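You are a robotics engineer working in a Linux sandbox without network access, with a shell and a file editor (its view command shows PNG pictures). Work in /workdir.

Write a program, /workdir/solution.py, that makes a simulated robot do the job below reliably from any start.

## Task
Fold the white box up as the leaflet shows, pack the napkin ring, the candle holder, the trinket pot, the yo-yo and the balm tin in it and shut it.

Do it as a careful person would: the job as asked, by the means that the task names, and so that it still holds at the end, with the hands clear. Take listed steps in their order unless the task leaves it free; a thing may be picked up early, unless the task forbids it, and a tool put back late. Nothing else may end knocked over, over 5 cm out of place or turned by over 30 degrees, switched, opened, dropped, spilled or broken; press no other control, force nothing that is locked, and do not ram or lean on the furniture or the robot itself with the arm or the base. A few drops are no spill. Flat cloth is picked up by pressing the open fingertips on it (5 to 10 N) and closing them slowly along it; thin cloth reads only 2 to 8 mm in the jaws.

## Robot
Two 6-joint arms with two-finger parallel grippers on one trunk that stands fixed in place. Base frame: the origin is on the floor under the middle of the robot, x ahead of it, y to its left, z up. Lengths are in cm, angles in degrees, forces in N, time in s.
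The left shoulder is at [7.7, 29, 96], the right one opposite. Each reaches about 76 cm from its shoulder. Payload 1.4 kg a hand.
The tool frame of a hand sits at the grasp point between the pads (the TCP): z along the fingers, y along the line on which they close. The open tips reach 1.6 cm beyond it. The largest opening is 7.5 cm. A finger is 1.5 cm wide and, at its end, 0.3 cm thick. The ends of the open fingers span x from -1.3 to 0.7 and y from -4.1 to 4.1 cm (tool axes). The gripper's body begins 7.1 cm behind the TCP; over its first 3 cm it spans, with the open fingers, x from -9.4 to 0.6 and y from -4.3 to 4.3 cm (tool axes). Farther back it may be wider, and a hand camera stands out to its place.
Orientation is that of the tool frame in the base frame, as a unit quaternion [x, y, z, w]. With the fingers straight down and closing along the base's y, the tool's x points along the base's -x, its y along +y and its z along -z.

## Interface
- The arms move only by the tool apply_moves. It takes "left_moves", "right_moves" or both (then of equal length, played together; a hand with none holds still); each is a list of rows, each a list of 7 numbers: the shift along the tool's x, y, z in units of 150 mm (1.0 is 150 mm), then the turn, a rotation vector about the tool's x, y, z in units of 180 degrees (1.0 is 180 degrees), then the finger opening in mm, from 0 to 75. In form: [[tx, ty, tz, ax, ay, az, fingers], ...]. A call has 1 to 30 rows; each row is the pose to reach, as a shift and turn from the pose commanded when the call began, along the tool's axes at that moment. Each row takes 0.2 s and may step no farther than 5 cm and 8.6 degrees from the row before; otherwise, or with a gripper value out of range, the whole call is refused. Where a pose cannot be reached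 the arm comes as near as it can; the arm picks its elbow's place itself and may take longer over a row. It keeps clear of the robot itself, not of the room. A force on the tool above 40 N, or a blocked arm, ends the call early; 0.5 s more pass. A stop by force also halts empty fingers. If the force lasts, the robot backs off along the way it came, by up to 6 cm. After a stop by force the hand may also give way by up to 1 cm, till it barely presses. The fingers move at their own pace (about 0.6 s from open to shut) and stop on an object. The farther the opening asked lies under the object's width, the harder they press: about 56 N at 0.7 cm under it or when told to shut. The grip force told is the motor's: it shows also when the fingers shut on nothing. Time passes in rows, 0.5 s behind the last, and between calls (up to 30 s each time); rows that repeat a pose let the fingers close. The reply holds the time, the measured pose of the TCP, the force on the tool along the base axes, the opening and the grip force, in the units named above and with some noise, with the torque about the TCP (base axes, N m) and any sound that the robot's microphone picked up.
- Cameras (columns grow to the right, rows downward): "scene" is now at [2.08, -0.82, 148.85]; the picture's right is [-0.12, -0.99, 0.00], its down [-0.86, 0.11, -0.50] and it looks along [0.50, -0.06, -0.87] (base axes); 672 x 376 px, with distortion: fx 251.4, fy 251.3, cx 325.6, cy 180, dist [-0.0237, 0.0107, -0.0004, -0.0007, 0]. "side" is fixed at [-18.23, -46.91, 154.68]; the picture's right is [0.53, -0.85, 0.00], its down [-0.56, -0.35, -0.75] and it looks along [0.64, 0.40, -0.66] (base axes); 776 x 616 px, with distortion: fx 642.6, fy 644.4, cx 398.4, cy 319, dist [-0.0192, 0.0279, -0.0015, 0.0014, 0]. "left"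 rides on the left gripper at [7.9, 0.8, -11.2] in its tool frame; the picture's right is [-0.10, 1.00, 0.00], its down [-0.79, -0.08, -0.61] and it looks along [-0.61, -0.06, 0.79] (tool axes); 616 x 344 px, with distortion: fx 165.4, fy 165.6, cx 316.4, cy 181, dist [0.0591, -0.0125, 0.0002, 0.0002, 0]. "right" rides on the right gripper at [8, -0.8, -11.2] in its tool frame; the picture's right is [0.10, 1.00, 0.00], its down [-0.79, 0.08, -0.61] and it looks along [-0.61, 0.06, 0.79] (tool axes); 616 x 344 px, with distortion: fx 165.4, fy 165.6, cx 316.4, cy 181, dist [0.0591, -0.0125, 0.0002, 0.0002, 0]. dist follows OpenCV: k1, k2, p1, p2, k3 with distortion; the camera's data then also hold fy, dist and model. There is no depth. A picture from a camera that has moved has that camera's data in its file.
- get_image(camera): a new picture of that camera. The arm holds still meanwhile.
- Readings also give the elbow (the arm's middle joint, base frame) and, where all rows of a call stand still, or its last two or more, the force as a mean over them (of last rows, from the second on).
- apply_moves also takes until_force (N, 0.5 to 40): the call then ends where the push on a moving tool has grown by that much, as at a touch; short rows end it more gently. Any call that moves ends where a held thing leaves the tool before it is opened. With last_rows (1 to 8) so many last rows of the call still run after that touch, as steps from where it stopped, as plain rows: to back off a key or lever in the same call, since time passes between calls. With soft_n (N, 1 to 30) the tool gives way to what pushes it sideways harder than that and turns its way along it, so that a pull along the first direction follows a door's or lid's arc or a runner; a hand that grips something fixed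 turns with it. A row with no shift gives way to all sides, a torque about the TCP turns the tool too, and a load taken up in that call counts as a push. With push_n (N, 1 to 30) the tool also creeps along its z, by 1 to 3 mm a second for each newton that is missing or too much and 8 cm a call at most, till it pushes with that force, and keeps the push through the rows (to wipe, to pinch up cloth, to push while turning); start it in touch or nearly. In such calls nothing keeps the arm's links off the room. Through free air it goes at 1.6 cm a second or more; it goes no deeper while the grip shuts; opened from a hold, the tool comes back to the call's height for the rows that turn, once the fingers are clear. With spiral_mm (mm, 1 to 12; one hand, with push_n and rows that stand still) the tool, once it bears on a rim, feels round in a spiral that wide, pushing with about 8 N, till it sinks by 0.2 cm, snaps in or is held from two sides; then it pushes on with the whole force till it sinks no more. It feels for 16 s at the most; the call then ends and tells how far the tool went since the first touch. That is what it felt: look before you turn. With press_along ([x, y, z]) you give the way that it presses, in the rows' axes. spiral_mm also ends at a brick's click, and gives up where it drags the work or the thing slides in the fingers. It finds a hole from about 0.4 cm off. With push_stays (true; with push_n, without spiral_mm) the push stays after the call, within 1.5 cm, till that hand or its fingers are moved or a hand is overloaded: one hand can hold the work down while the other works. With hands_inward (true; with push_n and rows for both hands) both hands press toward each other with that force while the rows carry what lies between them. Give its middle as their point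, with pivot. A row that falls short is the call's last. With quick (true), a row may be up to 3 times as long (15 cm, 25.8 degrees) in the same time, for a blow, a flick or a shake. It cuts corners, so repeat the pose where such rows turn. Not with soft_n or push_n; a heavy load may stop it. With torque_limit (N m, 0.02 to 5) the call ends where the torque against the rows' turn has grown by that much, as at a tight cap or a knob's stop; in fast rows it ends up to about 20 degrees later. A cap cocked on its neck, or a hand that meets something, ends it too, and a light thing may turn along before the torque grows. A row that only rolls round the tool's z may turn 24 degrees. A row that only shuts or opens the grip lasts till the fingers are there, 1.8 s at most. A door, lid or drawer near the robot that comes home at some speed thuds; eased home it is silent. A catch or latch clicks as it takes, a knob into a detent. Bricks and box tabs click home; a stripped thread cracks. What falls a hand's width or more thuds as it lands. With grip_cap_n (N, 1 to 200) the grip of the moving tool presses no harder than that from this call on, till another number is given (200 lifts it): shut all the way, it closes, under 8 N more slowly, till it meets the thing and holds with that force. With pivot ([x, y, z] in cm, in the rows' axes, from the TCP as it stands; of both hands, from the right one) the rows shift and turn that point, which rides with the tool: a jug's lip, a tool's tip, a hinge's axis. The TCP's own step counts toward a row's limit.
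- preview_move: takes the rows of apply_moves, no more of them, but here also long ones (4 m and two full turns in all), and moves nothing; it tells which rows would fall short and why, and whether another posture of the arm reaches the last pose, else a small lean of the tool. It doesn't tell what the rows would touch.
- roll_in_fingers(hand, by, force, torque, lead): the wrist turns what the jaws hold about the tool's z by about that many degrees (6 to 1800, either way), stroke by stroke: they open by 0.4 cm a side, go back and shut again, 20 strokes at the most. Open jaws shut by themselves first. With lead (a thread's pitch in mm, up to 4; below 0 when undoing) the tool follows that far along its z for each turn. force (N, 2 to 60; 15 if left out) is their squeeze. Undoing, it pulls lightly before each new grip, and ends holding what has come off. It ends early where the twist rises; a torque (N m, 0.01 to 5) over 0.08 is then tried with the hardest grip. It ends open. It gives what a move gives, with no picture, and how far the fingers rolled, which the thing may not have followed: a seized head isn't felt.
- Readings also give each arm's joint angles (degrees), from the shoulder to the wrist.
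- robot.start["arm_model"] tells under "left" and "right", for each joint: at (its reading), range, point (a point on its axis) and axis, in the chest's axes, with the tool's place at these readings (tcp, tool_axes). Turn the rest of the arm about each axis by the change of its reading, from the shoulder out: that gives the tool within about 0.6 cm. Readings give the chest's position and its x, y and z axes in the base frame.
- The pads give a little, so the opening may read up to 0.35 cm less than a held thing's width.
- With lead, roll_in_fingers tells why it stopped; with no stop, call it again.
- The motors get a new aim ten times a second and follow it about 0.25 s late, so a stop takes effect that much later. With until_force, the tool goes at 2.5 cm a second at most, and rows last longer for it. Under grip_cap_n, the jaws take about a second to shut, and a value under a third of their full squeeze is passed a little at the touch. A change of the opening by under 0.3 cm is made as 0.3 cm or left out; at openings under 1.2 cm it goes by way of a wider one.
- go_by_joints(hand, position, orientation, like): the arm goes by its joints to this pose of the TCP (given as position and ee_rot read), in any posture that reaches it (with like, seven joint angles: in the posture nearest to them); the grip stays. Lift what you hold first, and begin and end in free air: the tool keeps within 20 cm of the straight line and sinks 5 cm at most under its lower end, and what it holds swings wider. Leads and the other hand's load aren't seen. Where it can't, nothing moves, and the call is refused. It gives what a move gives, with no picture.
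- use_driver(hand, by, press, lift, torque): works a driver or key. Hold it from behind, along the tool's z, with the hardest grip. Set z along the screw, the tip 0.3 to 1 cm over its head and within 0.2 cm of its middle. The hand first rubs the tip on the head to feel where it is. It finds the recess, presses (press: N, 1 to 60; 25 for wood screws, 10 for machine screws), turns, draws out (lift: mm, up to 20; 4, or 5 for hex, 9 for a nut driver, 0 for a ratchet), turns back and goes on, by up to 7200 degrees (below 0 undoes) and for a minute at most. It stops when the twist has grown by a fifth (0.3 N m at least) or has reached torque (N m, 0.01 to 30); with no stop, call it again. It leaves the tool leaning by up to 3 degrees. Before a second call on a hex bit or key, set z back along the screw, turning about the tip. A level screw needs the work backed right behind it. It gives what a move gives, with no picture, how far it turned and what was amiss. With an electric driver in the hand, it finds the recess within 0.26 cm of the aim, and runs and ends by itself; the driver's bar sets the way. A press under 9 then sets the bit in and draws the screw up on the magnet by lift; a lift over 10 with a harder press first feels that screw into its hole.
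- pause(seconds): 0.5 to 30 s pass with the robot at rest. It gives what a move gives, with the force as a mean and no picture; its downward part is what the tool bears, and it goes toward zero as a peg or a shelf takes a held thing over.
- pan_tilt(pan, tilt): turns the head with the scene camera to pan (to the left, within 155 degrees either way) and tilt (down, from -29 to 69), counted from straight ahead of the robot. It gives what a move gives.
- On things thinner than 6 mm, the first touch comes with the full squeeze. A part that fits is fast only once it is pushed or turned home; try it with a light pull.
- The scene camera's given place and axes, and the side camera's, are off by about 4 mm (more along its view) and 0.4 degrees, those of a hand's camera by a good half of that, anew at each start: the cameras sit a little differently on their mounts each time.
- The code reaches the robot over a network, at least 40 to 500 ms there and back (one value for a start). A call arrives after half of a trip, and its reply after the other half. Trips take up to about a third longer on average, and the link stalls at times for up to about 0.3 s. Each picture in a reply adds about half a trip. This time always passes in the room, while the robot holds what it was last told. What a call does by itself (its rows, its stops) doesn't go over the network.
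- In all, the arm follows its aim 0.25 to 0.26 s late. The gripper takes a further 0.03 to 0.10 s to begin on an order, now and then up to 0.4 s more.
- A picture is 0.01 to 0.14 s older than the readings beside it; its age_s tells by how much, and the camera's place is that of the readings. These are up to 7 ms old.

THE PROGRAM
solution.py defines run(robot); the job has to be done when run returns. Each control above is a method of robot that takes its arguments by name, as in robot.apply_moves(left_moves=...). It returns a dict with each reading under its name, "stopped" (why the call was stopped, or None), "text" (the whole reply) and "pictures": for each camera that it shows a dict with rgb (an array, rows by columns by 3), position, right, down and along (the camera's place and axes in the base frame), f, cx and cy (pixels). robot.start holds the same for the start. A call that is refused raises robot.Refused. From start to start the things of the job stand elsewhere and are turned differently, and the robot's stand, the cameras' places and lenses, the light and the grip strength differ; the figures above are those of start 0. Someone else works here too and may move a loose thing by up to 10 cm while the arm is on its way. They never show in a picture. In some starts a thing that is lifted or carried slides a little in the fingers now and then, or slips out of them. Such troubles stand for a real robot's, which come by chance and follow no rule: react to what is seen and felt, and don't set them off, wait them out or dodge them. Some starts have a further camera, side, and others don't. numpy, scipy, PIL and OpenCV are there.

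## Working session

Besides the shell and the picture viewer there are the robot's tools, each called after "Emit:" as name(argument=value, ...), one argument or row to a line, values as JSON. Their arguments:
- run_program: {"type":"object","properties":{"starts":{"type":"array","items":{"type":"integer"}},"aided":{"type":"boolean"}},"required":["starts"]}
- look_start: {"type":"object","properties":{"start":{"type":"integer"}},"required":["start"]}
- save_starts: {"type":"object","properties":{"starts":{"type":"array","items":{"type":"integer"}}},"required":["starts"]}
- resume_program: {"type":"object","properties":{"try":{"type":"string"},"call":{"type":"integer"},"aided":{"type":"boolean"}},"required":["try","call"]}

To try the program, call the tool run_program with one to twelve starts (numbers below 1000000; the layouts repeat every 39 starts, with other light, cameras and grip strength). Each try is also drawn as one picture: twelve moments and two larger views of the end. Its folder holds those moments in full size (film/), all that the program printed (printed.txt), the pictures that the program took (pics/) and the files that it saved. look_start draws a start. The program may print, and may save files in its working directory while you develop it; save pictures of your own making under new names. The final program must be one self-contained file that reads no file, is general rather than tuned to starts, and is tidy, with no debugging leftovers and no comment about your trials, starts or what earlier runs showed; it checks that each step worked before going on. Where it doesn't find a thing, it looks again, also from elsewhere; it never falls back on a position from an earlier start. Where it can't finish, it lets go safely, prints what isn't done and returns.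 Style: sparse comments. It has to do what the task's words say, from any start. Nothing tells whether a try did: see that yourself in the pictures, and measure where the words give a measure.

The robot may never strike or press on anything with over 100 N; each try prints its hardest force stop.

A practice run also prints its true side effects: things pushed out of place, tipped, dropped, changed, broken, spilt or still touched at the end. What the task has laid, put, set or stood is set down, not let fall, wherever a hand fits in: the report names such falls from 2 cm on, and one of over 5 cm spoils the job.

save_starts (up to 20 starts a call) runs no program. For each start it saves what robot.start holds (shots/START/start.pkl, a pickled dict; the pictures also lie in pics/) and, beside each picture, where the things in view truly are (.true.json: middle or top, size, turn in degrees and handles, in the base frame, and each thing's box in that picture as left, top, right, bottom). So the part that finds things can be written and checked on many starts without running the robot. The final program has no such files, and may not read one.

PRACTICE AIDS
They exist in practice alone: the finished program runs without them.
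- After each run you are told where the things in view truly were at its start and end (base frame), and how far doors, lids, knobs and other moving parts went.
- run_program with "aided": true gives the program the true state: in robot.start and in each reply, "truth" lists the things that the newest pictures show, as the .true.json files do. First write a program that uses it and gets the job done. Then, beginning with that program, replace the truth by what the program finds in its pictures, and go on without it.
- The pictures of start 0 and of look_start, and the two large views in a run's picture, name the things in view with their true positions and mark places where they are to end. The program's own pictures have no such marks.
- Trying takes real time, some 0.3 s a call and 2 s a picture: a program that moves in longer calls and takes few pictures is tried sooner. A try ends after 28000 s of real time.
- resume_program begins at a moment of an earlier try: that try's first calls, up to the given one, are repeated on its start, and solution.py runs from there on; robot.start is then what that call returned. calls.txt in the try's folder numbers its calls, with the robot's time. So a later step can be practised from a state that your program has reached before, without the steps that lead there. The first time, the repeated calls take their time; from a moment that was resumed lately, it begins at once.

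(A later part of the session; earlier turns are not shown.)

Emit:
run_program(
  starts=[10,15,27,29,12,9],
  aided=true,
)

```text
start 10: the program ran to its end; ended at 68 s after 42 calls; force stops 0; side effects: none; picture: runs/052_start10/film.png
truly, at the start (base frame, cm): white box middle [46.2, 25.7, 74.1], turned 13.0 degrees; napkin ring middle [45.8, -4.9, 75.0], turned 6.0 degrees; white box inside top [46.2, 25.9, 74.3], turned 13.0 degrees; candle holder middle [33.1, -6.5, 75.0], turned -108.0 degrees; trinket pot middle [45.7, -13.3, 75.1], turned 33.0 degrees; yo-yo middle [59.7, 0.7, 75.1], turned -124.0 degrees; balm tin middle [54.9, -11.8, 74.9], turned 48.0 degrees; white box left front ear middle [38.7, 13.2, 74.1], turned to -0.0 degrees (shut 90.0, open 0.0); white box left side middle [36.3, 23.4, 74.1], turned to -0.0 degrees (shut 90.0, open 0.0); white box front wall middle [48.6, 15.5, 74.1], turned to -0.0 degrees (shut 90.0, open 0.0); white box wall top middle [49.3, 12.7, 74.1], turned to -0.0 degrees (shut 90.0, open 0.0); white box inner wall middle [50.0, 10.0, 74.1], turned to -0.0 degrees (shut 90.0, open 0.0); white box left back ear middle [33.9, 33.6, 74.1], turned to 0.0 degrees (shut 90.0, open 0.0); white box back wall middle [43.8, 35.9, 74.1], turned to -0.0 degrees (shut 90.0, open 0.0); white box right front ear middle [58.6, 17.9, 74.1], turned to -0.0 degrees (shut 90.0, open 0.0); white box right side middle [56.2, 28.1, 74.1], turned to -0.0 degrees (shut 90.0, open 0.0)
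truly, at the end (base frame, cm): white box middle [46.2, 25.7, 74.1], turned 13.0 degrees; napkin ring middle [45.8, -4.9, 75.0], turned 6.0 degrees; white box inside top [46.2, 25.9, 74.3], turned 13.0 degrees; candle holder middle [33.1, -6.5, 75.0], turned -108.0 degrees; trinket pot middle [45.7, -13.3, 75.1], turned 33.0 degrees; yo-yo middle [59.7, 0.7, 75.1], turned -124.0 degrees; balm tin middle [54.9, -11.8, 74.9], turned 48.0 degrees; white box right side middle [56.2, 28.1, 74.2], turned to 0.0 degrees (shut 90.0, open 0.0); white box front wall middle [48.6, 15.5, 74.2], turned to 0.0 degrees (shut 90.0, open 0.0); white box left side middle [36.3, 23.4, 74.2], turned to 0.0 degrees (shut 90.0, open 0.0); white box back wall middle [43.8, 35.9, 74.2], turned to 0.0 degrees (shut 90.0, open 0.0); white box wall top middle [49.3, 12.7, 74.2], turned to -0.0 degrees (shut 90.0, open 0.0); white box right front ear middle [58.6, 17.9, 74.2], turned to 0.0 degrees (shut 90.0, open 0.0); white box right back ear middle [53.8, 38.2, 74.2], turned to 0.0 degrees (shut 90.0, open 0.0); white box left front ear middle [38.7, 13.2, 74.2], turned to 0.0 degrees (shut 90.0, open 0.0); white box left back ear middle [33.9, 33.6, 74.2], turned to 0.0 degrees (shut 90.0, open 0.0)
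truly, parts that move: white box left front ear turns from 90 (shut) to 0 (open) degrees: -0 at the start, -0 to -0 on the way, 0 at the end; white box left side turns from 90 (shut) to 0 (open) degrees: -0 at the start, -0 to -0 on the way, 0 at the end; white box front wall turns from 90 (shut) to 0 (open) degrees: -0 at the start, -0 to -0 on the way, 0 at the end; white box wall top turns from 90 (shut) to 0 (open) degrees: -0 at the start, -0 to -0 on the way, -0 at the end; white box inner wall turns from 90 (shut) to 0 (open) degrees: -0 at the start, -0 to -0 on the way, -0 at the end; white box left back ear turns from 90 (shut) to 0 (open) degrees: 0 at the start, 0 to 0 on the way, 0 at the end; white box back wall turns from 90 (shut) to 0 (open) degrees: -0 at the start, -0 to -0 on the way, 0 at the end; white box right front ear turns from 90 (shut) to 0 (open) degrees: -0 at the start, -0 to -0 on the way, 0 at the end

start 15: the program ran to its end; ended at 75 s after 43 calls; force stops 0; side effects: none; picture: runs/052_start15/film.png
truly, at the start (base frame, cm): white box middle [37.4, 23.1, 74.1], turned 3.0 degrees; napkin ring middle [21.6, -7.1, 75.0], turned 51.0 degrees; white box inside top [37.4, 23.2, 74.3], turned 3.0 degrees; candle holder middle [20.7, -24.4, 75.0], turned -140.0 degrees; trinket pot middle [50.8, -7.1, 75.1], turned 106.0 degrees; yo-yo middle [32.3, -2.0, 75.1], turned -125.0 degrees; balm tin middle [34.9, -18.7, 74.9], turned -163.0 degrees; white box left front ear middle [27.7, 12.0, 74.1], turned to -0.0 degrees (shut 90.0, open 0.0); white box wall top middle [38.1, 9.7, 74.1], turned to -0.0 degrees (shut 90.0, open 0.0); white box front wall middle [37.9, 12.6, 74.1], turned to -0.0 degrees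 (shut 90.0, open 0.0); white box inner wall middle [38.2, 6.9, 74.1], turned to -0.0 degrees (shut 90.0, open 0.0); white box left side middle [27.2, 22.5, 74.1], turned to -0.0 degrees (shut 90.0, open 0.0); white box right front ear middle [48.1, 13.1, 74.1], turned to -0.0 degrees (shut 90.0, open 0.0); white box right side middle [47.6, 23.6, 74.1], turned to -0.0 degrees (shut 90.0, open 0.0); white box left back ear middle [26.6, 32.9, 74.1], turned to 0.0 degrees (shut 90.0, open 0.0); white box back wall middle [36.8, 33.5, 74.1], turned to -0.0 degrees (shut 90.0, open 0.0)
truly, at the end (base frame, cm): white box middle [37.4, 23.1, 74.1], turned 3.0 degrees; napkin ring middle [21.6, -7.1, 75.0], turned 51.0 degrees; white box inside top [37.4, 23.2, 74.3], turned 3.0 degrees; candle holder middle [20.7, -24.4, 75.0], turned -140.0 degrees; trinket pot middle [50.8, -7.1, 75.1], turned 106.0 degrees; yo-yo middle [32.3, -2.0, 75.1], turned -125.0 degrees; balm tin middle [34.9, -18.7, 74.9], turned -163.0 degrees; white box left side middle [27.2, 22.5, 74.2], turned to 0.0 degrees (shut 90.0, open 0.0); white box front wall middle [37.9, 12.6, 74.2], turned to 0.0 degrees (shut 90.0, open 0.0); white box right side middle [47.6, 23.6, 74.2], turned to 0.0 degrees (shut 90.0, open 0.0); white box back wall middle [36.8, 33.5, 74.2], turned to 0.0 degrees (shut 90.0, open 0.0); white box wall top middle [38.1, 9.7, 74.2], turned to -0.0 degrees (shut 90.0, open 0.0); white box left front ear middle [27.7, 12.0, 74.2], turned to 0.0 degrees (shut 90.0, open 0.0); white box left back ear middle [26.6, 32.9, 74.2], turned to 0.0 degrees (shut 90.0, open 0.0); white box right front ear middle [48.1, 13.1, 74.2], turned to 0.0 degrees (shut 90.0, open 0.0); white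 box right back ear middle [47.0, 34.0, 74.2], turned to 0.0 degrees (shut 90.0, open 0.0)
truly, parts that move: white box left front ear turns from 90 (shut) to 0 (open) degrees: -0 at the start, -0 to -0 on the way, 0 at the end; white box wall top turns from 90 (shut) to 0 (open) degrees: -0 at the start, -0 to -0 on the way, -0 at the end; white box front wall turns from 90 (shut) to 0 (open) degrees: -0 at the start, -0 to -0 on the way, 0 at the end; white box inner wall turns from 90 (shut) to 0 (open) degrees: -0 at the start, -0 to -0 on the way, -0 at the end; white box left side turns from 90 (shut) to 0 (open) degrees: -0 at the start, -0 to -0 on the way, 0 at the end; white box right front ear turns from 90 (shut) to 0 (open) degrees: -0 at the start, -0 to -0 on the way, 0 at the end; white box right side turns from 90 (shut) to 0 (open) degrees: -0 at the start, -0 to -0 on the way, 0 at the end; white box left back ear turns from 90 (shut) to 0 (open) degrees: 0 at the start, 0 to 0 on the way, 0 at the end

start 27: the program ran to its end; ended at 78 s after 42 calls; force stops 0; side effects: none; picture: runs/052_start27/film.png
truly, at the start (base frame, cm): white box middle [48.1, 20.1, 74.1], turned -29.0 degrees; napkin ring middle [52.6, -6.2, 75.0], turned 153.0 degrees; white box inside top [48.2, 20.2, 74.3], turned -29.0 degrees; candle holder middle [31.9, -9.3, 75.0], turned 60.0 degrees; trinket pot middle [32.9, 3.2, 75.1], turned -127.0 degrees; yo-yo middle [38.7, -18.9, 75.1], turned 118.0 degrees; balm tin middle [52.6, -15.8, 74.9], turned -53.0 degrees; white box left front ear middle [34.1, 15.8, 74.1], turned to -0.0 degrees (shut 90.0, open 0.0); white box inner wall middle [40.3, 5.9, 74.1], turned to -0.0 degrees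 (shut 90.0, open 0.0); white box wall top middle [41.7, 8.4, 74.1], turned to -0.0 degrees (shut 90.0, open 0.0); white box front wall middle [43.1, 10.9, 74.1], turned to -0.0 degrees (shut 90.0, open 0.0); white box left side middle [39.2, 25.0, 74.1], turned to -0.0 degrees (shut 90.0, open 0.0); white box right front ear middle [52.0, 5.9, 74.1], turned to -0.0 degrees (shut 90.0, open 0.0); white box left back ear middle [44.3, 34.1, 74.1], turned to 0.0 degrees (shut 90.0, open 0.0); white box right side middle [57.1, 15.1, 74.1], turned to -0.0 degrees (shut 90.0, open 0.0); white box back wall middle [53.2, 29.2, 74.1], turned to -0.0 degrees (shut 90.0, open 0.0)
truly, at the end (base frame, cm): white box middle [48.1, 20.1, 74.1], turned -29.0 degrees; napkin ring middle [52.6, -6.2, 75.0], turned 153.0 degrees; white box inside top [48.2, 20.2, 74.3], turned -29.0 degrees; candle holder middle [31.9, -9.3, 75.0], turned 60.0 degrees; trinket pot middle [32.9, 3.2, 75.1], turned -127.0 degrees; yo-yo middle [38.7, -18.9, 75.1], turned 118.0 degrees; balm tin middle [52.6, -15.8, 74.9], turned -53.0 degrees; white box right side middle [57.1, 15.1, 74.2], turned to 0.0 degrees (shut 90.0, open 0.0); white box front wall middle [43.1, 10.9, 74.2], turned to 0.0 degrees (shut 90.0, open 0.0); white box back wall middle [53.2, 29.2, 74.2], turned to 0.0 degrees (shut 90.0, open 0.0); white box left side middle [39.2, 25.0, 74.2], turned to 0.0 degrees (shut 90.0, open 0.0); white box wall top middle [41.7, 8.4, 74.2], turned to -0.0 degrees (shut 90.0, open 0.0); white box right front ear middle [52.0, 5.9, 74.2], turned to 0.0 degrees (shut 90.0, open 0.0); white box right back ear middle [62.1, 24.2, 74.2], turned to 0.0 degrees (shut 90.0, open 0.0); white box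 left front ear middle [34.1, 15.8, 74.2], turned to 0.0 degrees (shut 90.0, open 0.0); white box left back ear middle [44.3, 34.1, 74.2], turned to 0.0 degrees (shut 90.0, open 0.0)
truly, parts that move: white box left front ear turns from 90 (shut) to 0 (open) degrees: -0 at the start, -0 to -0 on the way, 0 at the end; white box inner wall turns from 90 (shut) to 0 (open) degrees: -0 at the start, -0 to -0 on the way, -0 at the end; white box wall top turns from 90 (shut) to 0 (open) degrees: -0 at the start, -0 to -0 on the way, -0 at the end; white box front wall turns from 90 (shut) to 0 (open) degrees: -0 at the start, -0 to -0 on the way, 0 at the end; white box left side turns from 90 (shut) to 0 (open) degrees: -0 at the start, -0 to -0 on the way, 0 at the end; white box right front ear turns from 90 (shut) to 0 (open) degrees: -0 at the start, -0 to -0 on the way, 0 at the end; white box left back ear turns from 90 (shut) to 0 (open) degrees: 0 at the start, 0 to 0 on the way, 0 at the end; white box right side turns from 90 (shut) to 0 (open) degrees: -0 at the start, -0 to -0 on the way, 0 at the end

start 29: the program ran to its end; ended at 68 s after 42 calls; force stops 0; side effects: none; picture: runs/052_start29/film.png
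truly, at the start (base frame, cm): white box middle [46.4, 20.1, 74.1], turned -1.0 degrees; napkin ring middle [29.6, 2.2, 75.0], turned 118.0 degrees; white box inside top [46.4, 20.3, 74.3], turned -1.0 degrees; candle holder middle [28.0, -18.0, 75.0], turned 162.0 degrees; trinket pot middle [54.3, -15.4, 75.1], turned -48.0 degrees; yo-yo middle [28.1, -5.8, 75.1], turned 166.0 degrees; balm tin middle [43.8, -11.6, 74.9], turned -62.0 degrees; white box left front ear middle [36.1, 9.7, 74.1], turned to -0.0 degrees (shut 90.0, open 0.0); white box left side middle [36.2, 20.2, 74.1], turned to -0.0 degrees (shut 90.0, open 0.0); white box front wall middle [46.3, 9.6, 74.1], turned to -0.0 degrees (shut 90.0, open 0.0); white box wall top middle [46.3, 6.7, 74.1], turned to -0.0 degrees (shut 90.0, open 0.0); white box inner wall middle [46.3, 3.9, 74.1], turned to -0.0 degrees (shut 90.0, open 0.0); white box left back ear middle [36.3, 30.6, 74.1], turned to 0.0 degrees (shut 90.0, open 0.0); white box back wall middle [46.5, 30.6, 74.1], turned to -0.0 degrees (shut 90.0, open 0.0); white box right front ear middle [56.5, 9.5, 74.1], turned to -0.0 degrees (shut 90.0, open 0.0); white box right side middle [56.7, 20.0, 74.1], turned to -0.0 degrees (shut 90.0, open 0.0)
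truly, at the end (base frame, cm): white box middle [46.4, 20.1, 74.1], turned -1.0 degrees; napkin ring middle [29.6, 2.2, 75.0], turned 118.0 degrees; white box inside top [46.4, 20.3, 74.3], turned -1.0 degrees; candle holder middle [28.0, -18.0, 75.0], turned 162.0 degrees; trinket pot middle [54.3, -15.4, 75.1], turned -48.0 degrees; yo-yo middle [28.1, -5.8, 75.1], turned 166.0 degrees; balm tin middle [43.8, -11.6, 74.9], turned -62.0 degrees; white box right side middle [56.7, 20.0, 74.2], turned to 0.0 degrees (shut 90.0, open 0.0); white box left side middle [36.2, 20.2, 74.2], turned to 0.0 degrees (shut 90.0, open 0.0); white box back wall middle [46.5, 30.6, 74.2], turned to 0.0 degrees (shut 90.0, open 0.0); white box front wall middle [46.3, 9.6, 74.2], turned to 0.0 degrees (shut 90.0, open 0.0); white box wall top middle [46.3, 6.7, 74.2], turned to -0.0 degrees (shut 90.0, open 0.0); white box right back ear middle [56.7, 30.4, 74.2], turned to 0.0 degrees (shut 90.0, open 0.0); white box right front ear middle [56.5, 9.5, 74.2], turned to 0.0 degrees (shut 90.0, open 0.0); white box left back ear middle [36.3, 30.6, 74.2], turned to 0.0 degrees (shut 90.0, open 0.0); white box left front ear middle [36.1, 9.7, 74.2], turned to 0.0 degrees (shut 90.0, open 0.0)
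truly, parts that move: white box left front ear turns from 90 (shut) to 0 (open) degrees: -0 at the start, -0 to -0 on the way, 0 at the end; white box left side turns from 90 (shut) to 0 (open) degrees: -0 at the start, -0 to -0 on the way, 0 at the end; white box front wall turns from 90 (shut) to 0 (open) degrees: -0 at the start, -0 to -0 on the way, 0 at the end; white box wall top turns from 90 (shut) to 0 (open) degrees: -0 at the start, -0 to -0 on the way, -0 at the end; white box inner wall turns from 90 (shut) to 0 (open) degrees: -0 at the start, -0 to -0 on the way, -0 at the end; white box left back ear turns from 90 (shut) to 0 (open) degrees: 0 at the start, 0 to 0 on the way, 0 at the end; white box back wall turns from 90 (shut) to 0 (open) degrees: -0 at the start, -0 to -0 on the way, 0 at the end; white box right front ear turns from 90 (shut) to 0 (open) degrees: -0 at the start, -0 to -0 on the way, 0 at the end

start 12: the program ran to its end; ended at 66 s after 42 calls; force stops 0; side effects: none; picture: runs/052_start12/film.png
truly, at the start (base frame, cm): white box middle [33.8, 33.7, 74.1], turned 33.0 degrees; napkin ring middle [46.0, -10.2, 75.0], turned -109.0 degrees; white box inside top [33.7, 33.8, 74.3], turned 33.0 degrees; candle holder middle [45.9, 1.9, 75.0], turned 81.0 degrees; trinket pot middle [22.9, 7.9, 75.1], turned 68.0 degrees; yo-yo middle [36.3, -10.1, 75.1], turned -22.0 degrees; balm tin middle [56.2, -1.2, 74.9], turned 165.0 degrees; white box left front ear middle [30.9, 19.3, 74.1], turned to -0.0 degrees (shut 90.0, open 0.0); white box wall top middle [41.0, 22.4, 74.1], turned to -0.0 degrees (shut 90.0, open 0.0); white box front wall middle [39.4, 24.9, 74.1], turned to -0.0 degrees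 (shut 90.0, open 0.0); white box inner wall middle [42.6, 20.0, 74.1], turned to -0.0 degrees (shut 90.0, open 0.0); white box left side middle [25.2, 28.1, 74.1], turned to 0.0 degrees (shut 90.0, open 0.0); white box right front ear middle [48.0, 30.4, 74.1], turned to -0.0 degrees (shut 90.0, open 0.0); white box right side middle [42.3, 39.2, 74.1], turned to -0.0 degrees (shut 90.0, open 0.0); white box left back ear middle [19.5, 36.9, 74.1], turned to 0.0 degrees (shut 90.0, open 0.0); white box back wall middle [28.1, 42.5, 74.1], turned to -0.0 degrees (shut 90.0, open 0.0)
truly, at the end (base frame, cm): white box middle [33.8, 33.7, 74.1], turned 33.0 degrees; napkin ring middle [46.0, -10.2, 75.0], turned -109.0 degrees; white box inside top [33.7, 33.8, 74.3], turned 33.0 degrees; candle holder middle [45.9, 1.9, 75.0], turned 81.0 degrees; trinket pot middle [22.9, 7.9, 75.1], turned 68.0 degrees; yo-yo middle [36.3, -10.1, 75.1], turned -22.0 degrees; balm tin middle [56.2, -1.2, 74.9], turned 165.0 degrees; white box right side middle [42.3, 39.2, 74.2], turned to 0.0 degrees (shut 90.0, open 0.0); white box front wall middle [39.4, 24.9, 74.2], turned to 0.0 degrees (shut 90.0, open 0.0); white box back wall middle [28.1, 42.5, 74.2], turned to 0.0 degrees (shut 90.0, open 0.0); white box left side middle [25.2, 28.1, 74.2], turned to 0.0 degrees (shut 90.0, open 0.0); white box wall top middle [41.0, 22.4, 74.2], turned to -0.0 degrees (shut 90.0, open 0.0); white box right back ear middle [36.7, 48.0, 74.2], turned to 0.0 degrees (shut 90.0, open 0.0); white box right front ear middle [48.0, 30.4, 74.2], turned to 0.0 degrees (shut 90.0, open 0.0); white box left back ear middle [19.5, 36.9, 74.2], turned to 0.0 degrees (shut 90.0, open 0.0); white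 box left front ear middle [30.9, 19.3, 74.2], turned to 0.0 degrees (shut 90.0, open 0.0)
truly, parts that move: white box left front ear turns from 90 (shut) to 0 (open) degrees: -0 at the start, -0 to -0 on the way, 0 at the end; white box wall top turns from 90 (shut) to 0 (open) degrees: -0 at the start, -0 to -0 on the way, -0 at the end; white box front wall turns from 90 (shut) to 0 (open) degrees: -0 at the start, -0 to -0 on the way, 0 at the end; white box inner wall turns from 90 (shut) to 0 (open) degrees: -0 at the start, -0 to -0 on the way, -0 at the end; white box left side turns from 90 (shut) to 0 (open) degrees: 0 at the start, 0 to 0 on the way, 0 at the end; white box right front ear turns from 90 (shut) to 0 (open) degrees: -0 at the start, -0 to -0 on the way, 0 at the end; white box right side turns from 90 (shut) to 0 (open) degrees: -0 at the start, -0 to -0 on the way, 0 at the end; white box left back ear turns from 90 (shut) to 0 (open) degrees: 0 at the start, 0 to 0 on the way, 0 at the end

start 9: the program ran to its end; ended at 67 s after 42 calls; force stops 0; side effects: none; picture: runs/052_start9/film.png
truly, at the start (base frame, cm): white box middle [40.1, 24.6, 74.1], turned -8.0 degrees; napkin ring middle [24.3, -12.4, 75.0], turned -149.0 degrees; white box inside top [40.1, 24.8, 74.3], turned -8.0 degrees; candle holder middle [41.1, 0.3, 75.0], turned -108.0 degrees; trinket pot middle [35.6, -12.3, 75.1], turned -150.0 degrees; yo-yo middle [27.7, 3.0, 75.1], turned 120.0 degrees; balm tin middle [45.0, -10.8, 74.9], turned 46.0 degrees; white box left side middle [30.0, 26.0, 74.1], turned to -0.0 degrees (shut 90.0, open 0.0); white box left front ear middle [28.5, 15.6, 74.1], turned to -0.0 degrees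 (shut 90.0, open 0.0); white box front wall middle [38.6, 14.2, 74.1], turned to -0.0 degrees (shut 90.0, open 0.0); white box wall top middle [38.2, 11.4, 74.1], turned to -0.0 degrees (shut 90.0, open 0.0); white box inner wall middle [37.8, 8.5, 74.1], turned to -0.0 degrees (shut 90.0, open 0.0); white box left back ear middle [31.5, 36.3, 74.1], turned to 0.0 degrees (shut 90.0, open 0.0); white box back wall middle [41.6, 35.0, 74.1], turned to -0.0 degrees (shut 90.0, open 0.0); white box right side middle [50.2, 23.1, 74.1], turned to -0.0 degrees (shut 90.0, open 0.0); white box right front ear middle [48.7, 12.8, 74.1], turned to -0.0 degrees (shut 90.0, open 0.0)
truly, at the end (base frame, cm): white box middle [40.1, 24.6, 74.1], turned -8.0 degrees; napkin ring middle [24.3, -12.4, 75.0], turned -149.0 degrees; white box inside top [40.1, 24.8, 74.3], turned -8.0 degrees; candle holder middle [41.1, 0.3, 75.0], turned -108.0 degrees; trinket pot middle [35.6, -12.3, 75.1], turned -150.0 degrees; yo-yo middle [27.7, 3.0, 75.1], turned 120.0 degrees; balm tin middle [45.0, -10.8, 74.9], turned 46.0 degrees; white box right side middle [50.2, 23.1, 74.2], turned to 0.0 degrees (shut 90.0, open 0.0); white box front wall middle [38.6, 14.2, 74.2], turned to 0.0 degrees (shut 90.0, open 0.0); white box left side middle [30.0, 26.0, 74.2], turned to 0.0 degrees (shut 90.0, open 0.0); white box back wall middle [41.6, 35.0, 74.2], turned to 0.0 degrees (shut 90.0, open 0.0); white box wall top middle [38.2, 11.4, 74.2], turned to -0.0 degrees (shut 90.0, open 0.0); white box right front ear middle [48.7, 12.8, 74.2], turned to 0.0 degrees (shut 90.0, open 0.0); white box left front ear middle [28.5, 15.6, 74.2], turned to 0.0 degrees (shut 90.0, open 0.0); white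 box right back ear middle [51.7, 33.5, 74.2], turned to 0.0 degrees (shut 90.0, open 0.0); white box left back ear middle [31.5, 36.3, 74.2], turned to 0.0 degrees (shut 90.0, open 0.0)
truly, parts that move: white box left side turns from 90 (shut) to 0 (open) degrees: -0 at the start, -0 to -0 on the way, 0 at the end; white box left front ear turns from 90 (shut) to 0 (open) degrees: -0 at the start, -0 to -0 on the way, 0 at the end; white box front wall turns from 90 (shut) to 0 (open) degrees: -0 at the start, -0 to -0 on the way, 0 at the end; white box wall top turns from 90 (shut) to 0 (open) degrees: -0 at the start, -0 to -0 on the way, -0 at the end; white box inner wall turns from 90 (shut) to 0 (open) degrees: -0 at the start, -0 to -0 on the way, -0 at the end; white box left back ear turns from 90 (shut) to 0 (open) degrees: 0 at the start, 0 to 0 on the way, 0 at the end; white box back wall turns from 90 (shut) to 0 (open) degrees: -0 at the start, -0 to -0 on the way, 0 at the end; white box right side turns from 90 (shut) to 0 (open) degrees: -0 at the start, -0 to -0 on the way, 0 at the end
```

```bash
cd /workdir; ls -d runs/052*; cat runs/052_start10/log.txt; for d in runs/052*; do tail -1 $d/log.txt; stat -c %y $d/log.txt; done
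```

```text
runs/052_start10
runs/052_start12
runs/052_start15
runs/052_start27
runs/052_start29
runs/052_start9
== survey #3 t=6 real=5
  find 1.0 [46.15 26.81 74.  ] 13.6
  sight scene 1.0 300 [0.34 0.53 0.36 0.33 0.25 0.19]
     misfit before [-0.98  0.14 -8.98 -1.18  1.05  0.04] rms 0.19
     at | l [-3.88  6.78 16.23] e[ 0.   -0.33  0.23] F[-6.0, 0.0, -0.6] w7.51 0.0 
  sight left 1.0 244 [0.11 0.12 0.07 0.17 0.2  0.05]
     misfit before [-16.27   1.12  -3.67  -4.16   8.99  22.97] rms 1.33
     at | l [-0.34 14.52  9.98] e[-0.02  0.06 -0.02] F[2.0, 1.1, -1.1] w7.51 0.0 
  sight left 0.99 192 [0.07 0.09 0.07 0.12 0.16 0.1 ]
     misfit before [ 2.83 -3.58 -3.36 -2.24  3.88 -2.18] rms 0.62
     at | l [-4.79 11.37 11.96] e[ 0.13  0.14 -0.04] F[-4.0, -3.1, 0.7] w7.51 0.1 
  sight left 0.97 198 [0.09 0.06 0.08 0.12 0.21 0.06]
     misfit before [ 3.37 -2.02  0.39  3.17  0.35 -3.35] rms 0.72
     at | l [-6.95  9.63 13.87] e[ 0.05 -0.06 -0.13] F[3.4, 2.0, 0.4] w7.51 0.1 
  sight left 0.98 165 [0.16 0.08 0.09 0.15 0.33 0.11]
     misfit before [-3.73  2.41 -0.45 -0.32  0.85  1.58] rms 0.82
     at | l [-3.27  8.99  8.98] e[-0.11  0.03 -0.02] F[0.1, -0.3, 1.4] w7.51 0.1 
  sight left 0.97 183 [0.08 0.04 0.05 0.1  0.16 0.11]
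     misfit before [ 0.17 -2.42  1.22  0.85 -0.55 -0.32] rms 0.78
     at | l [-10.08   6.53   8.91] e[-0.18  0.05 -0.09] F[-0.4, -0.5, 0.9] w7.51 0.0 
  sight left 0.97 144 [0.13 0.06 0.09 0.13 0.29 0.09]
     misfit before [ 0.69 -0.82  0.56  0.24  0.27  0.08] rms 0.75
     at | r [-15.26 -23.27  16.15] e[-0.21 -0.08  0.15] F[-1.0, -0.8, -0.1] w7.51 0.0 
  sight right 0.99 120 [0.21 0.16 0.5  0.29 0.62 0.2 ]
     misfit before [-8.    6.79 -3.4  -4.81  2.23  8.78] rms 0.97
     at | r [-12.69 -17.67   9.72] e[-0.01 -0.18 -0.28] F[-2.2, -1.1, 2.0] w7.51 0.1 
  sight right 0.98 243 [0.07 0.05 0.11 0.14 0.14 0.11]
     misfit before [-1.37 -2.45  6.59 -4.78 -6.56  4.26] rms 0.74
     at | r [-12.82 -13.38  12.12] e[0.01 0.11 0.12] F[-2.8, -5.1, -0.4] w7.51 0.1 
  sight right 0.99 281 [0.07 0.07 0.08 0.12 0.1  0.1 ]
     misfit before [ 3.57 -0.49 -2.28 -3.22  0.87  0.13] rms 0.72
     at | r [-10.77 -22.34  12.02] e[ 0.   -0.23  0.02] F[-2.9, 0.0, 1.3] w7.51 0.1 
  sight right 0.99 276 [0.08 0.06 0.15 0.15 0.15 0.09]
     misfit before [ 1.87 -1.7   2.18  1.24 -2.   -1.48] rms 0.73
[-0.72 -0.54  1.54  1.19  0.04  2.56  0.12 -0.06  0.02 -0.15  0.05 -0.01 -0.02  0.31 -0.03]
[ 0.64 -0.17  0.55  0.25  0.51 -1.97 -0.11  0.09  0.1  -0.29  0.29 -0.04 -0.16 -0.02 -0.09]
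[-0.06 -0.12 -0.47 -0.33  0.27  0.2 ]
   #27 look ('scene',) 1.00 300 moved 0.01 [45.3  26.11] 13.8 err [-0.9   0.41] 0.8 [ 0.  0. -0.]
   #28 look ('right',) 0.99 274 moved 0.10 [45.23 26.16] 13.9 err [-0.97  0.46] 0.9 [ 0.   -0.    0.03]
     recovered | r [-10.65 -22.39  11.98] e[ 0.04 -0.07  0.04] F[-4.5, -2.2, 0.5] w7.51 0.1 
     up | r [-10.67 -22.57  16.87] e[ 0.02 -0.25 -0.08] F[1.7, 0.4, -2.5] w7.51 0.1 
   #35 look ('left',) 0.99 159 moved 0.24 [45.36 26.  ] 14.0 err [-0.84  0.3 ] 1.0 [-0.    0.    0.03]
     4 | l [-0.04  0.09  0.13] e[-0.04  0.09 -0.17] F[-2.5, 0.9, 6.0] w0.0 43.3 
     8 | l [-0.08  0.05  0.1 ] e[-0.08  0.05 -0.2 ] F[4.7, 1.2, 9.3] w0.0 42.8 
     16 | l [-0.12  0.08 -0.04] e[-0.12  0.08 -0.34] F[-1.6, 0.5, 16.0] w0.0 43.2 
== end #42 t=68 real=81
END real 81 cpu 7
END real 81 cpu 7
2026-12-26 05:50:30.209693991 +0000
END real 75 cpu 6
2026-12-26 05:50:24.493693718 +0000
END real 77 cpu 5
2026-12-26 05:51:10.025774246 +0000
END real 83 cpu 5
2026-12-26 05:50:32.969694123 +0000
END real 83 cpu 6
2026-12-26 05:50:32.318070527 +0000
END real 75 cpu 7
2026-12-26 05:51:01.005695464 +0000
```

```bash
cd /workdir && ls && ls src && wc -l src/* && cat build.sh
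```

```text
an1.py
an10.py
an11.py
an12.py
an2.py
an3.py
an4.py
an5.py
an6.py
an7.py
an8.py
an9.py
arm.py
bot.py
bound.pkl
box.py
build.sh
cal.pkl
cals.py
cam.py
col.py
crop.py
dry.py
dry2.py
e1.py
e10.py
e11.py
e12.py
e13.py
e2.py
e20.py
e21.py
e22.py
e23.py
e24.py
e25.py
e26.py
e3.py
e4.py
e5.py
e6.py
e7.py
e8.py
e9.py
flatfit.py
harness.py
head.py
kin.py
last.sh
lay.py
lib0.py
mk.sh
model.py
mont.py
pics
prim.py
runs
s1.py
s2.py
see.py
shots
solution.py
src
start0
t1.py
tp.py
tr.py
v
vt.py
x1.py
00_head.py
10_kin.py
20_box.py
30_see.py
40_arm.py
50_rig.py
99_dev.py
   27 src/00_head.py
   78 src/10_kin.py
   66 src/20_box.py
  240 src/30_see.py
  106 src/40_arm.py
  148 src/50_rig.py
   43 src/99_dev.py
  708 total
#!/bin/bash
# build.sh [extra.py|-] [try tapeidx]   dev build;  build.sh final
cd /workdir
if [ "$1" = final ]; then cat src/[0-8]*.py | grep -v '#D$' > solution.py; exit; fi
cat src/[0-8]*.py > solution.py
if [ -n "$1" ] && [ "$1" != - ]; then cat $1 >> solution.py; fi
if [ -n "$2" ]; then echo "RESUME=('$2',$3)" >> solution.py; else echo "RESUME=None" >> solution.py; fi
cat src/99_dev.py >> solution.py
```

```bash
cd /workdir && cat src/00_head.py src/10_kin.py src/20_box.py
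```

```text
"""Fold the white mailer box, pack five round things in it and shut it.

Lengths are in cm, angles in degrees, forces in N. The box's own frame has y from
the front wall to the lid; L and R in a panel's name mean its -x and +x side.
"""
import copy
import math

import cv2
import numpy as np
from scipy.ndimage import distance_transform_edt, map_coordinates
from scipy.optimize import least_squares
from scipy.spatial import ConvexHull
from scipy.spatial.transform import Rotation as Rot

X, Y, Z = np.eye(3)
TABLE = 74.


class Failed(Exception):
    """A step did not work."""


class Blocked(Failed):
    """An arm was stopped or could not get there."""


# ---------------------------------------------------------------- kinematics

SIDE = {'left': 1, 'right': -1}
LIMITS = np.array([[-148, 173], [-88, 118], [2, 175], [-88, 88], [2, 178], [-118, 118.]])
FLANGE = np.array([[0, 0, 1.], [0, 1, 0], [-1, 0, 0]])
TIP = Z * 1.6


def unit(v):
    return np.asarray(v, float) / np.linalg.norm(v)


def cos_sin(degrees):
    return math.cos(math.radians(degrees)), math.sin(math.radians(degrees))


def rot(axis, degrees):
    x, y, z = axis
    c, s = cos_sin(degrees)
    K = np.array([[0, -z, y], [z, 0, -x], [-y, x, 0]])
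    return np.eye(3) + s * K + (1 - c) * K @ K


def turned(vector):
    return Rot.from_rotvec(np.radians(vector)).as_matrix()


def turn_of(R):
    return np.degrees(Rot.from_matrix(R).as_rotvec())


def lean(azimuth, tilt=0.):
    """Fingers down, tipped toward azimuth with the camera on the low side; they close across it."""
    return rot(Z, azimuth) @ rot(Y, -tilt) @ np.diag([-1., 1, -1])


def roll(degrees, tilt=0.):
    """Fingers closing along y, their tips swung toward +y."""
    return rot(X, degrees) @ lean(0, tilt)


def chain(hand, q):
    """The TCP's pose, and each joint's place and axis."""
    s = SIDE[hand]
    A = rot(Z, -s * q[0])
    B, C, D = (A @ rot(Y, a) for a in (q[1], q[1] + q[2] - 90, q[1] + q[2] + q[3] - 90))
    E = D @ rot(Z, s * (q[4] - 90)) @ rot(X, -s * q[5])
    base = np.array([6, 30. * s, 96])
    joints = np.cumsum([base, A[:, 0] * 2, B[:, 2] * 26.4, C @ [24.5, 0, 6], D[:, 0] * 7.4, np.zeros(3)], 0)
    axes = np.array([-s * Z, A[:, 1], A[:, 1], A[:, 1], s * D[:, 2], -s * E[:, 0]])
    return joints[5] + E @ [16.63, 0, -4.4], E @ FLANGE, joints, axes


def fk(hand, q):
    return chain(hand, q)[:2]


def ik(hand, p, R):
    s = SIDE[hand]
    w = p - R @ [4.4, 0, 16.63] - [6, 30 * s, 96]
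    swing = math.atan2(w[1], w[0])
    M = rot(Z, -math.degrees(swing)) @ R @ FLANGE.T
    pitch = math.atan2(-M[2, 0], M[0, 0])
    r, z = math.hypot(w[0], w[1]) - 2 - 7.4 * math.cos(pitch), w[2] + 7.4 * math.sin(pitch)
    span = math.hypot(r, z)
    c = (26.4 ** 2 + span ** 2 - 24.5 ** 2 - 6 ** 2) / (2 * 26.4 * span)
    if abs(c) > 1:
        return None
    upper = math.atan2(r, z) - math.acos(c)
    fore = math.atan2(26.4 * math.cos(upper) - z, r - 26.4 * math.sin(upper)) + math.atan2(6, 24.5)
    yaw, spin = math.asin(np.clip(M[1, 0], -1, 1)), math.atan2(-M[1, 2], M[1, 1])
    return np.degrees([-s * swing, upper, fore - upper, pitch - fore, s * yaw, -s * spin]) + [0, 0, 90, 0, 90, 0]


def slack_in_joints(q):
    return -np.inf if q is None else min((q - LIMITS[:, 0]).min(), (LIMITS[:, 1] - q).min())


# ---------------------------------------------------------------- the box

CARD = .3


def build_panels():
    """name: parent, a point on the crease, the crease's axis, outline in the flat blank."""
    def both(half):
        return half + [(-x, y) for x, y in half[::-1]]

    panels = {
        'floor': (None, (0, 0), X, both([(7.65, -7.9), (7.65, 7.9)])),
        'front': ('floor', (0, -7.9), -X, both([(7.75, -13.02), (7.75, -7.9)])),
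        'rim': ('front', (0, -13.02), -X, both([(7.4, -13.69), (7.4, -13.02)])),
        'inner': ('rim', (0, -13.69), -X, both([(2.4, -18.75), (2.6, -19.03), (5.75, -19.03), (5.95, -18.75),
                                                (7.15, -18.75), (7.4, -13.69)])),
        'back': ('floor', (0, 7.9), X, both([(7.65, 7.9), (7.65, 13.02)])),
        'lid': ('back', (0, 13.02), X, both([(7.2, 13.02), (7.2, 27.8)])),
        'flap': ('lid', (0, 27.8), X, both([(6.85, 27.8), (5.6, 32.05)]))}
    for s, n in ((-1, 'L'), (1, 'R')):
        for name, parent, at, axis, outline in (
                ('side', 'floor', (s * 7.65, 0), -s * Y, [(7.65, -7.57), (12.77, -7.57), (12.77, 7.57), (7.65, 7.57)]),
                ('front ear', 'side ' + n, (0, -7.57), -X,
                 [(7.95, -13.65), (11.6, -13.65), (12.6, -11.7), (12.6, -7.57), (7.95, -7.57)]),
                ('back ear', 'side ' + n, (0, 7.57), X, [(7.95, 7.57), (12.6, 7.57), (12.6, 11.5), (11.6, 13.45), (7.95, 13.45)]),
                ('wing', 'lid', (s * 7.2, 0), -s * Y,
                 [(7.2, 13.7), (8.3, 14.1), (9.6, 15.1), (10.7, 16.6), (11.5, 18.2), (11.5, 25.5), (7.2, 27.2)])):
            panels[f'{name} {n}'] = parent, at, axis, [(s * x, y) for x, y in outline][::s]
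    return panels


PANELS = build_panels()
NAMES = list(PANELS)


class Box:
    def __init__(self):
        self.c, self.yaw, self.a = np.array([0, 0, TABLE]), 0., dict.fromkeys(PANELS, 0.)

    @property
    def B(self):
        return rot(Z, self.yaw)

    def at(self, x, y, z=0.):
        return self.c + self.B @ [x, y, z]

    def pose(self, x, y, z, R):
        return self.at(x, y, z), self.B @ R

    def local(self, p):
        return (p - self.c) @ self.B

    def frames(self, **angles):
        frames = {None: (self.B, self.c + Z * CARD / 2)}
        for name, (parent, at, axis, _) in PANELS.items():
            R, t = frames[parent]
            A, p = rot(axis, angles.get(name, self.a[name])), np.array([*at, 0.])
            frames[name] = R @ A, t + R @ (p - A @ p)
        return frames

    def on(self, name, x, y, z=0., **angles):
        """Where a point of the flat blank is once the creases are at these angles."""
        R, t = self.frames(**angles)[name]
        return t + R @ [x, y, z]
```

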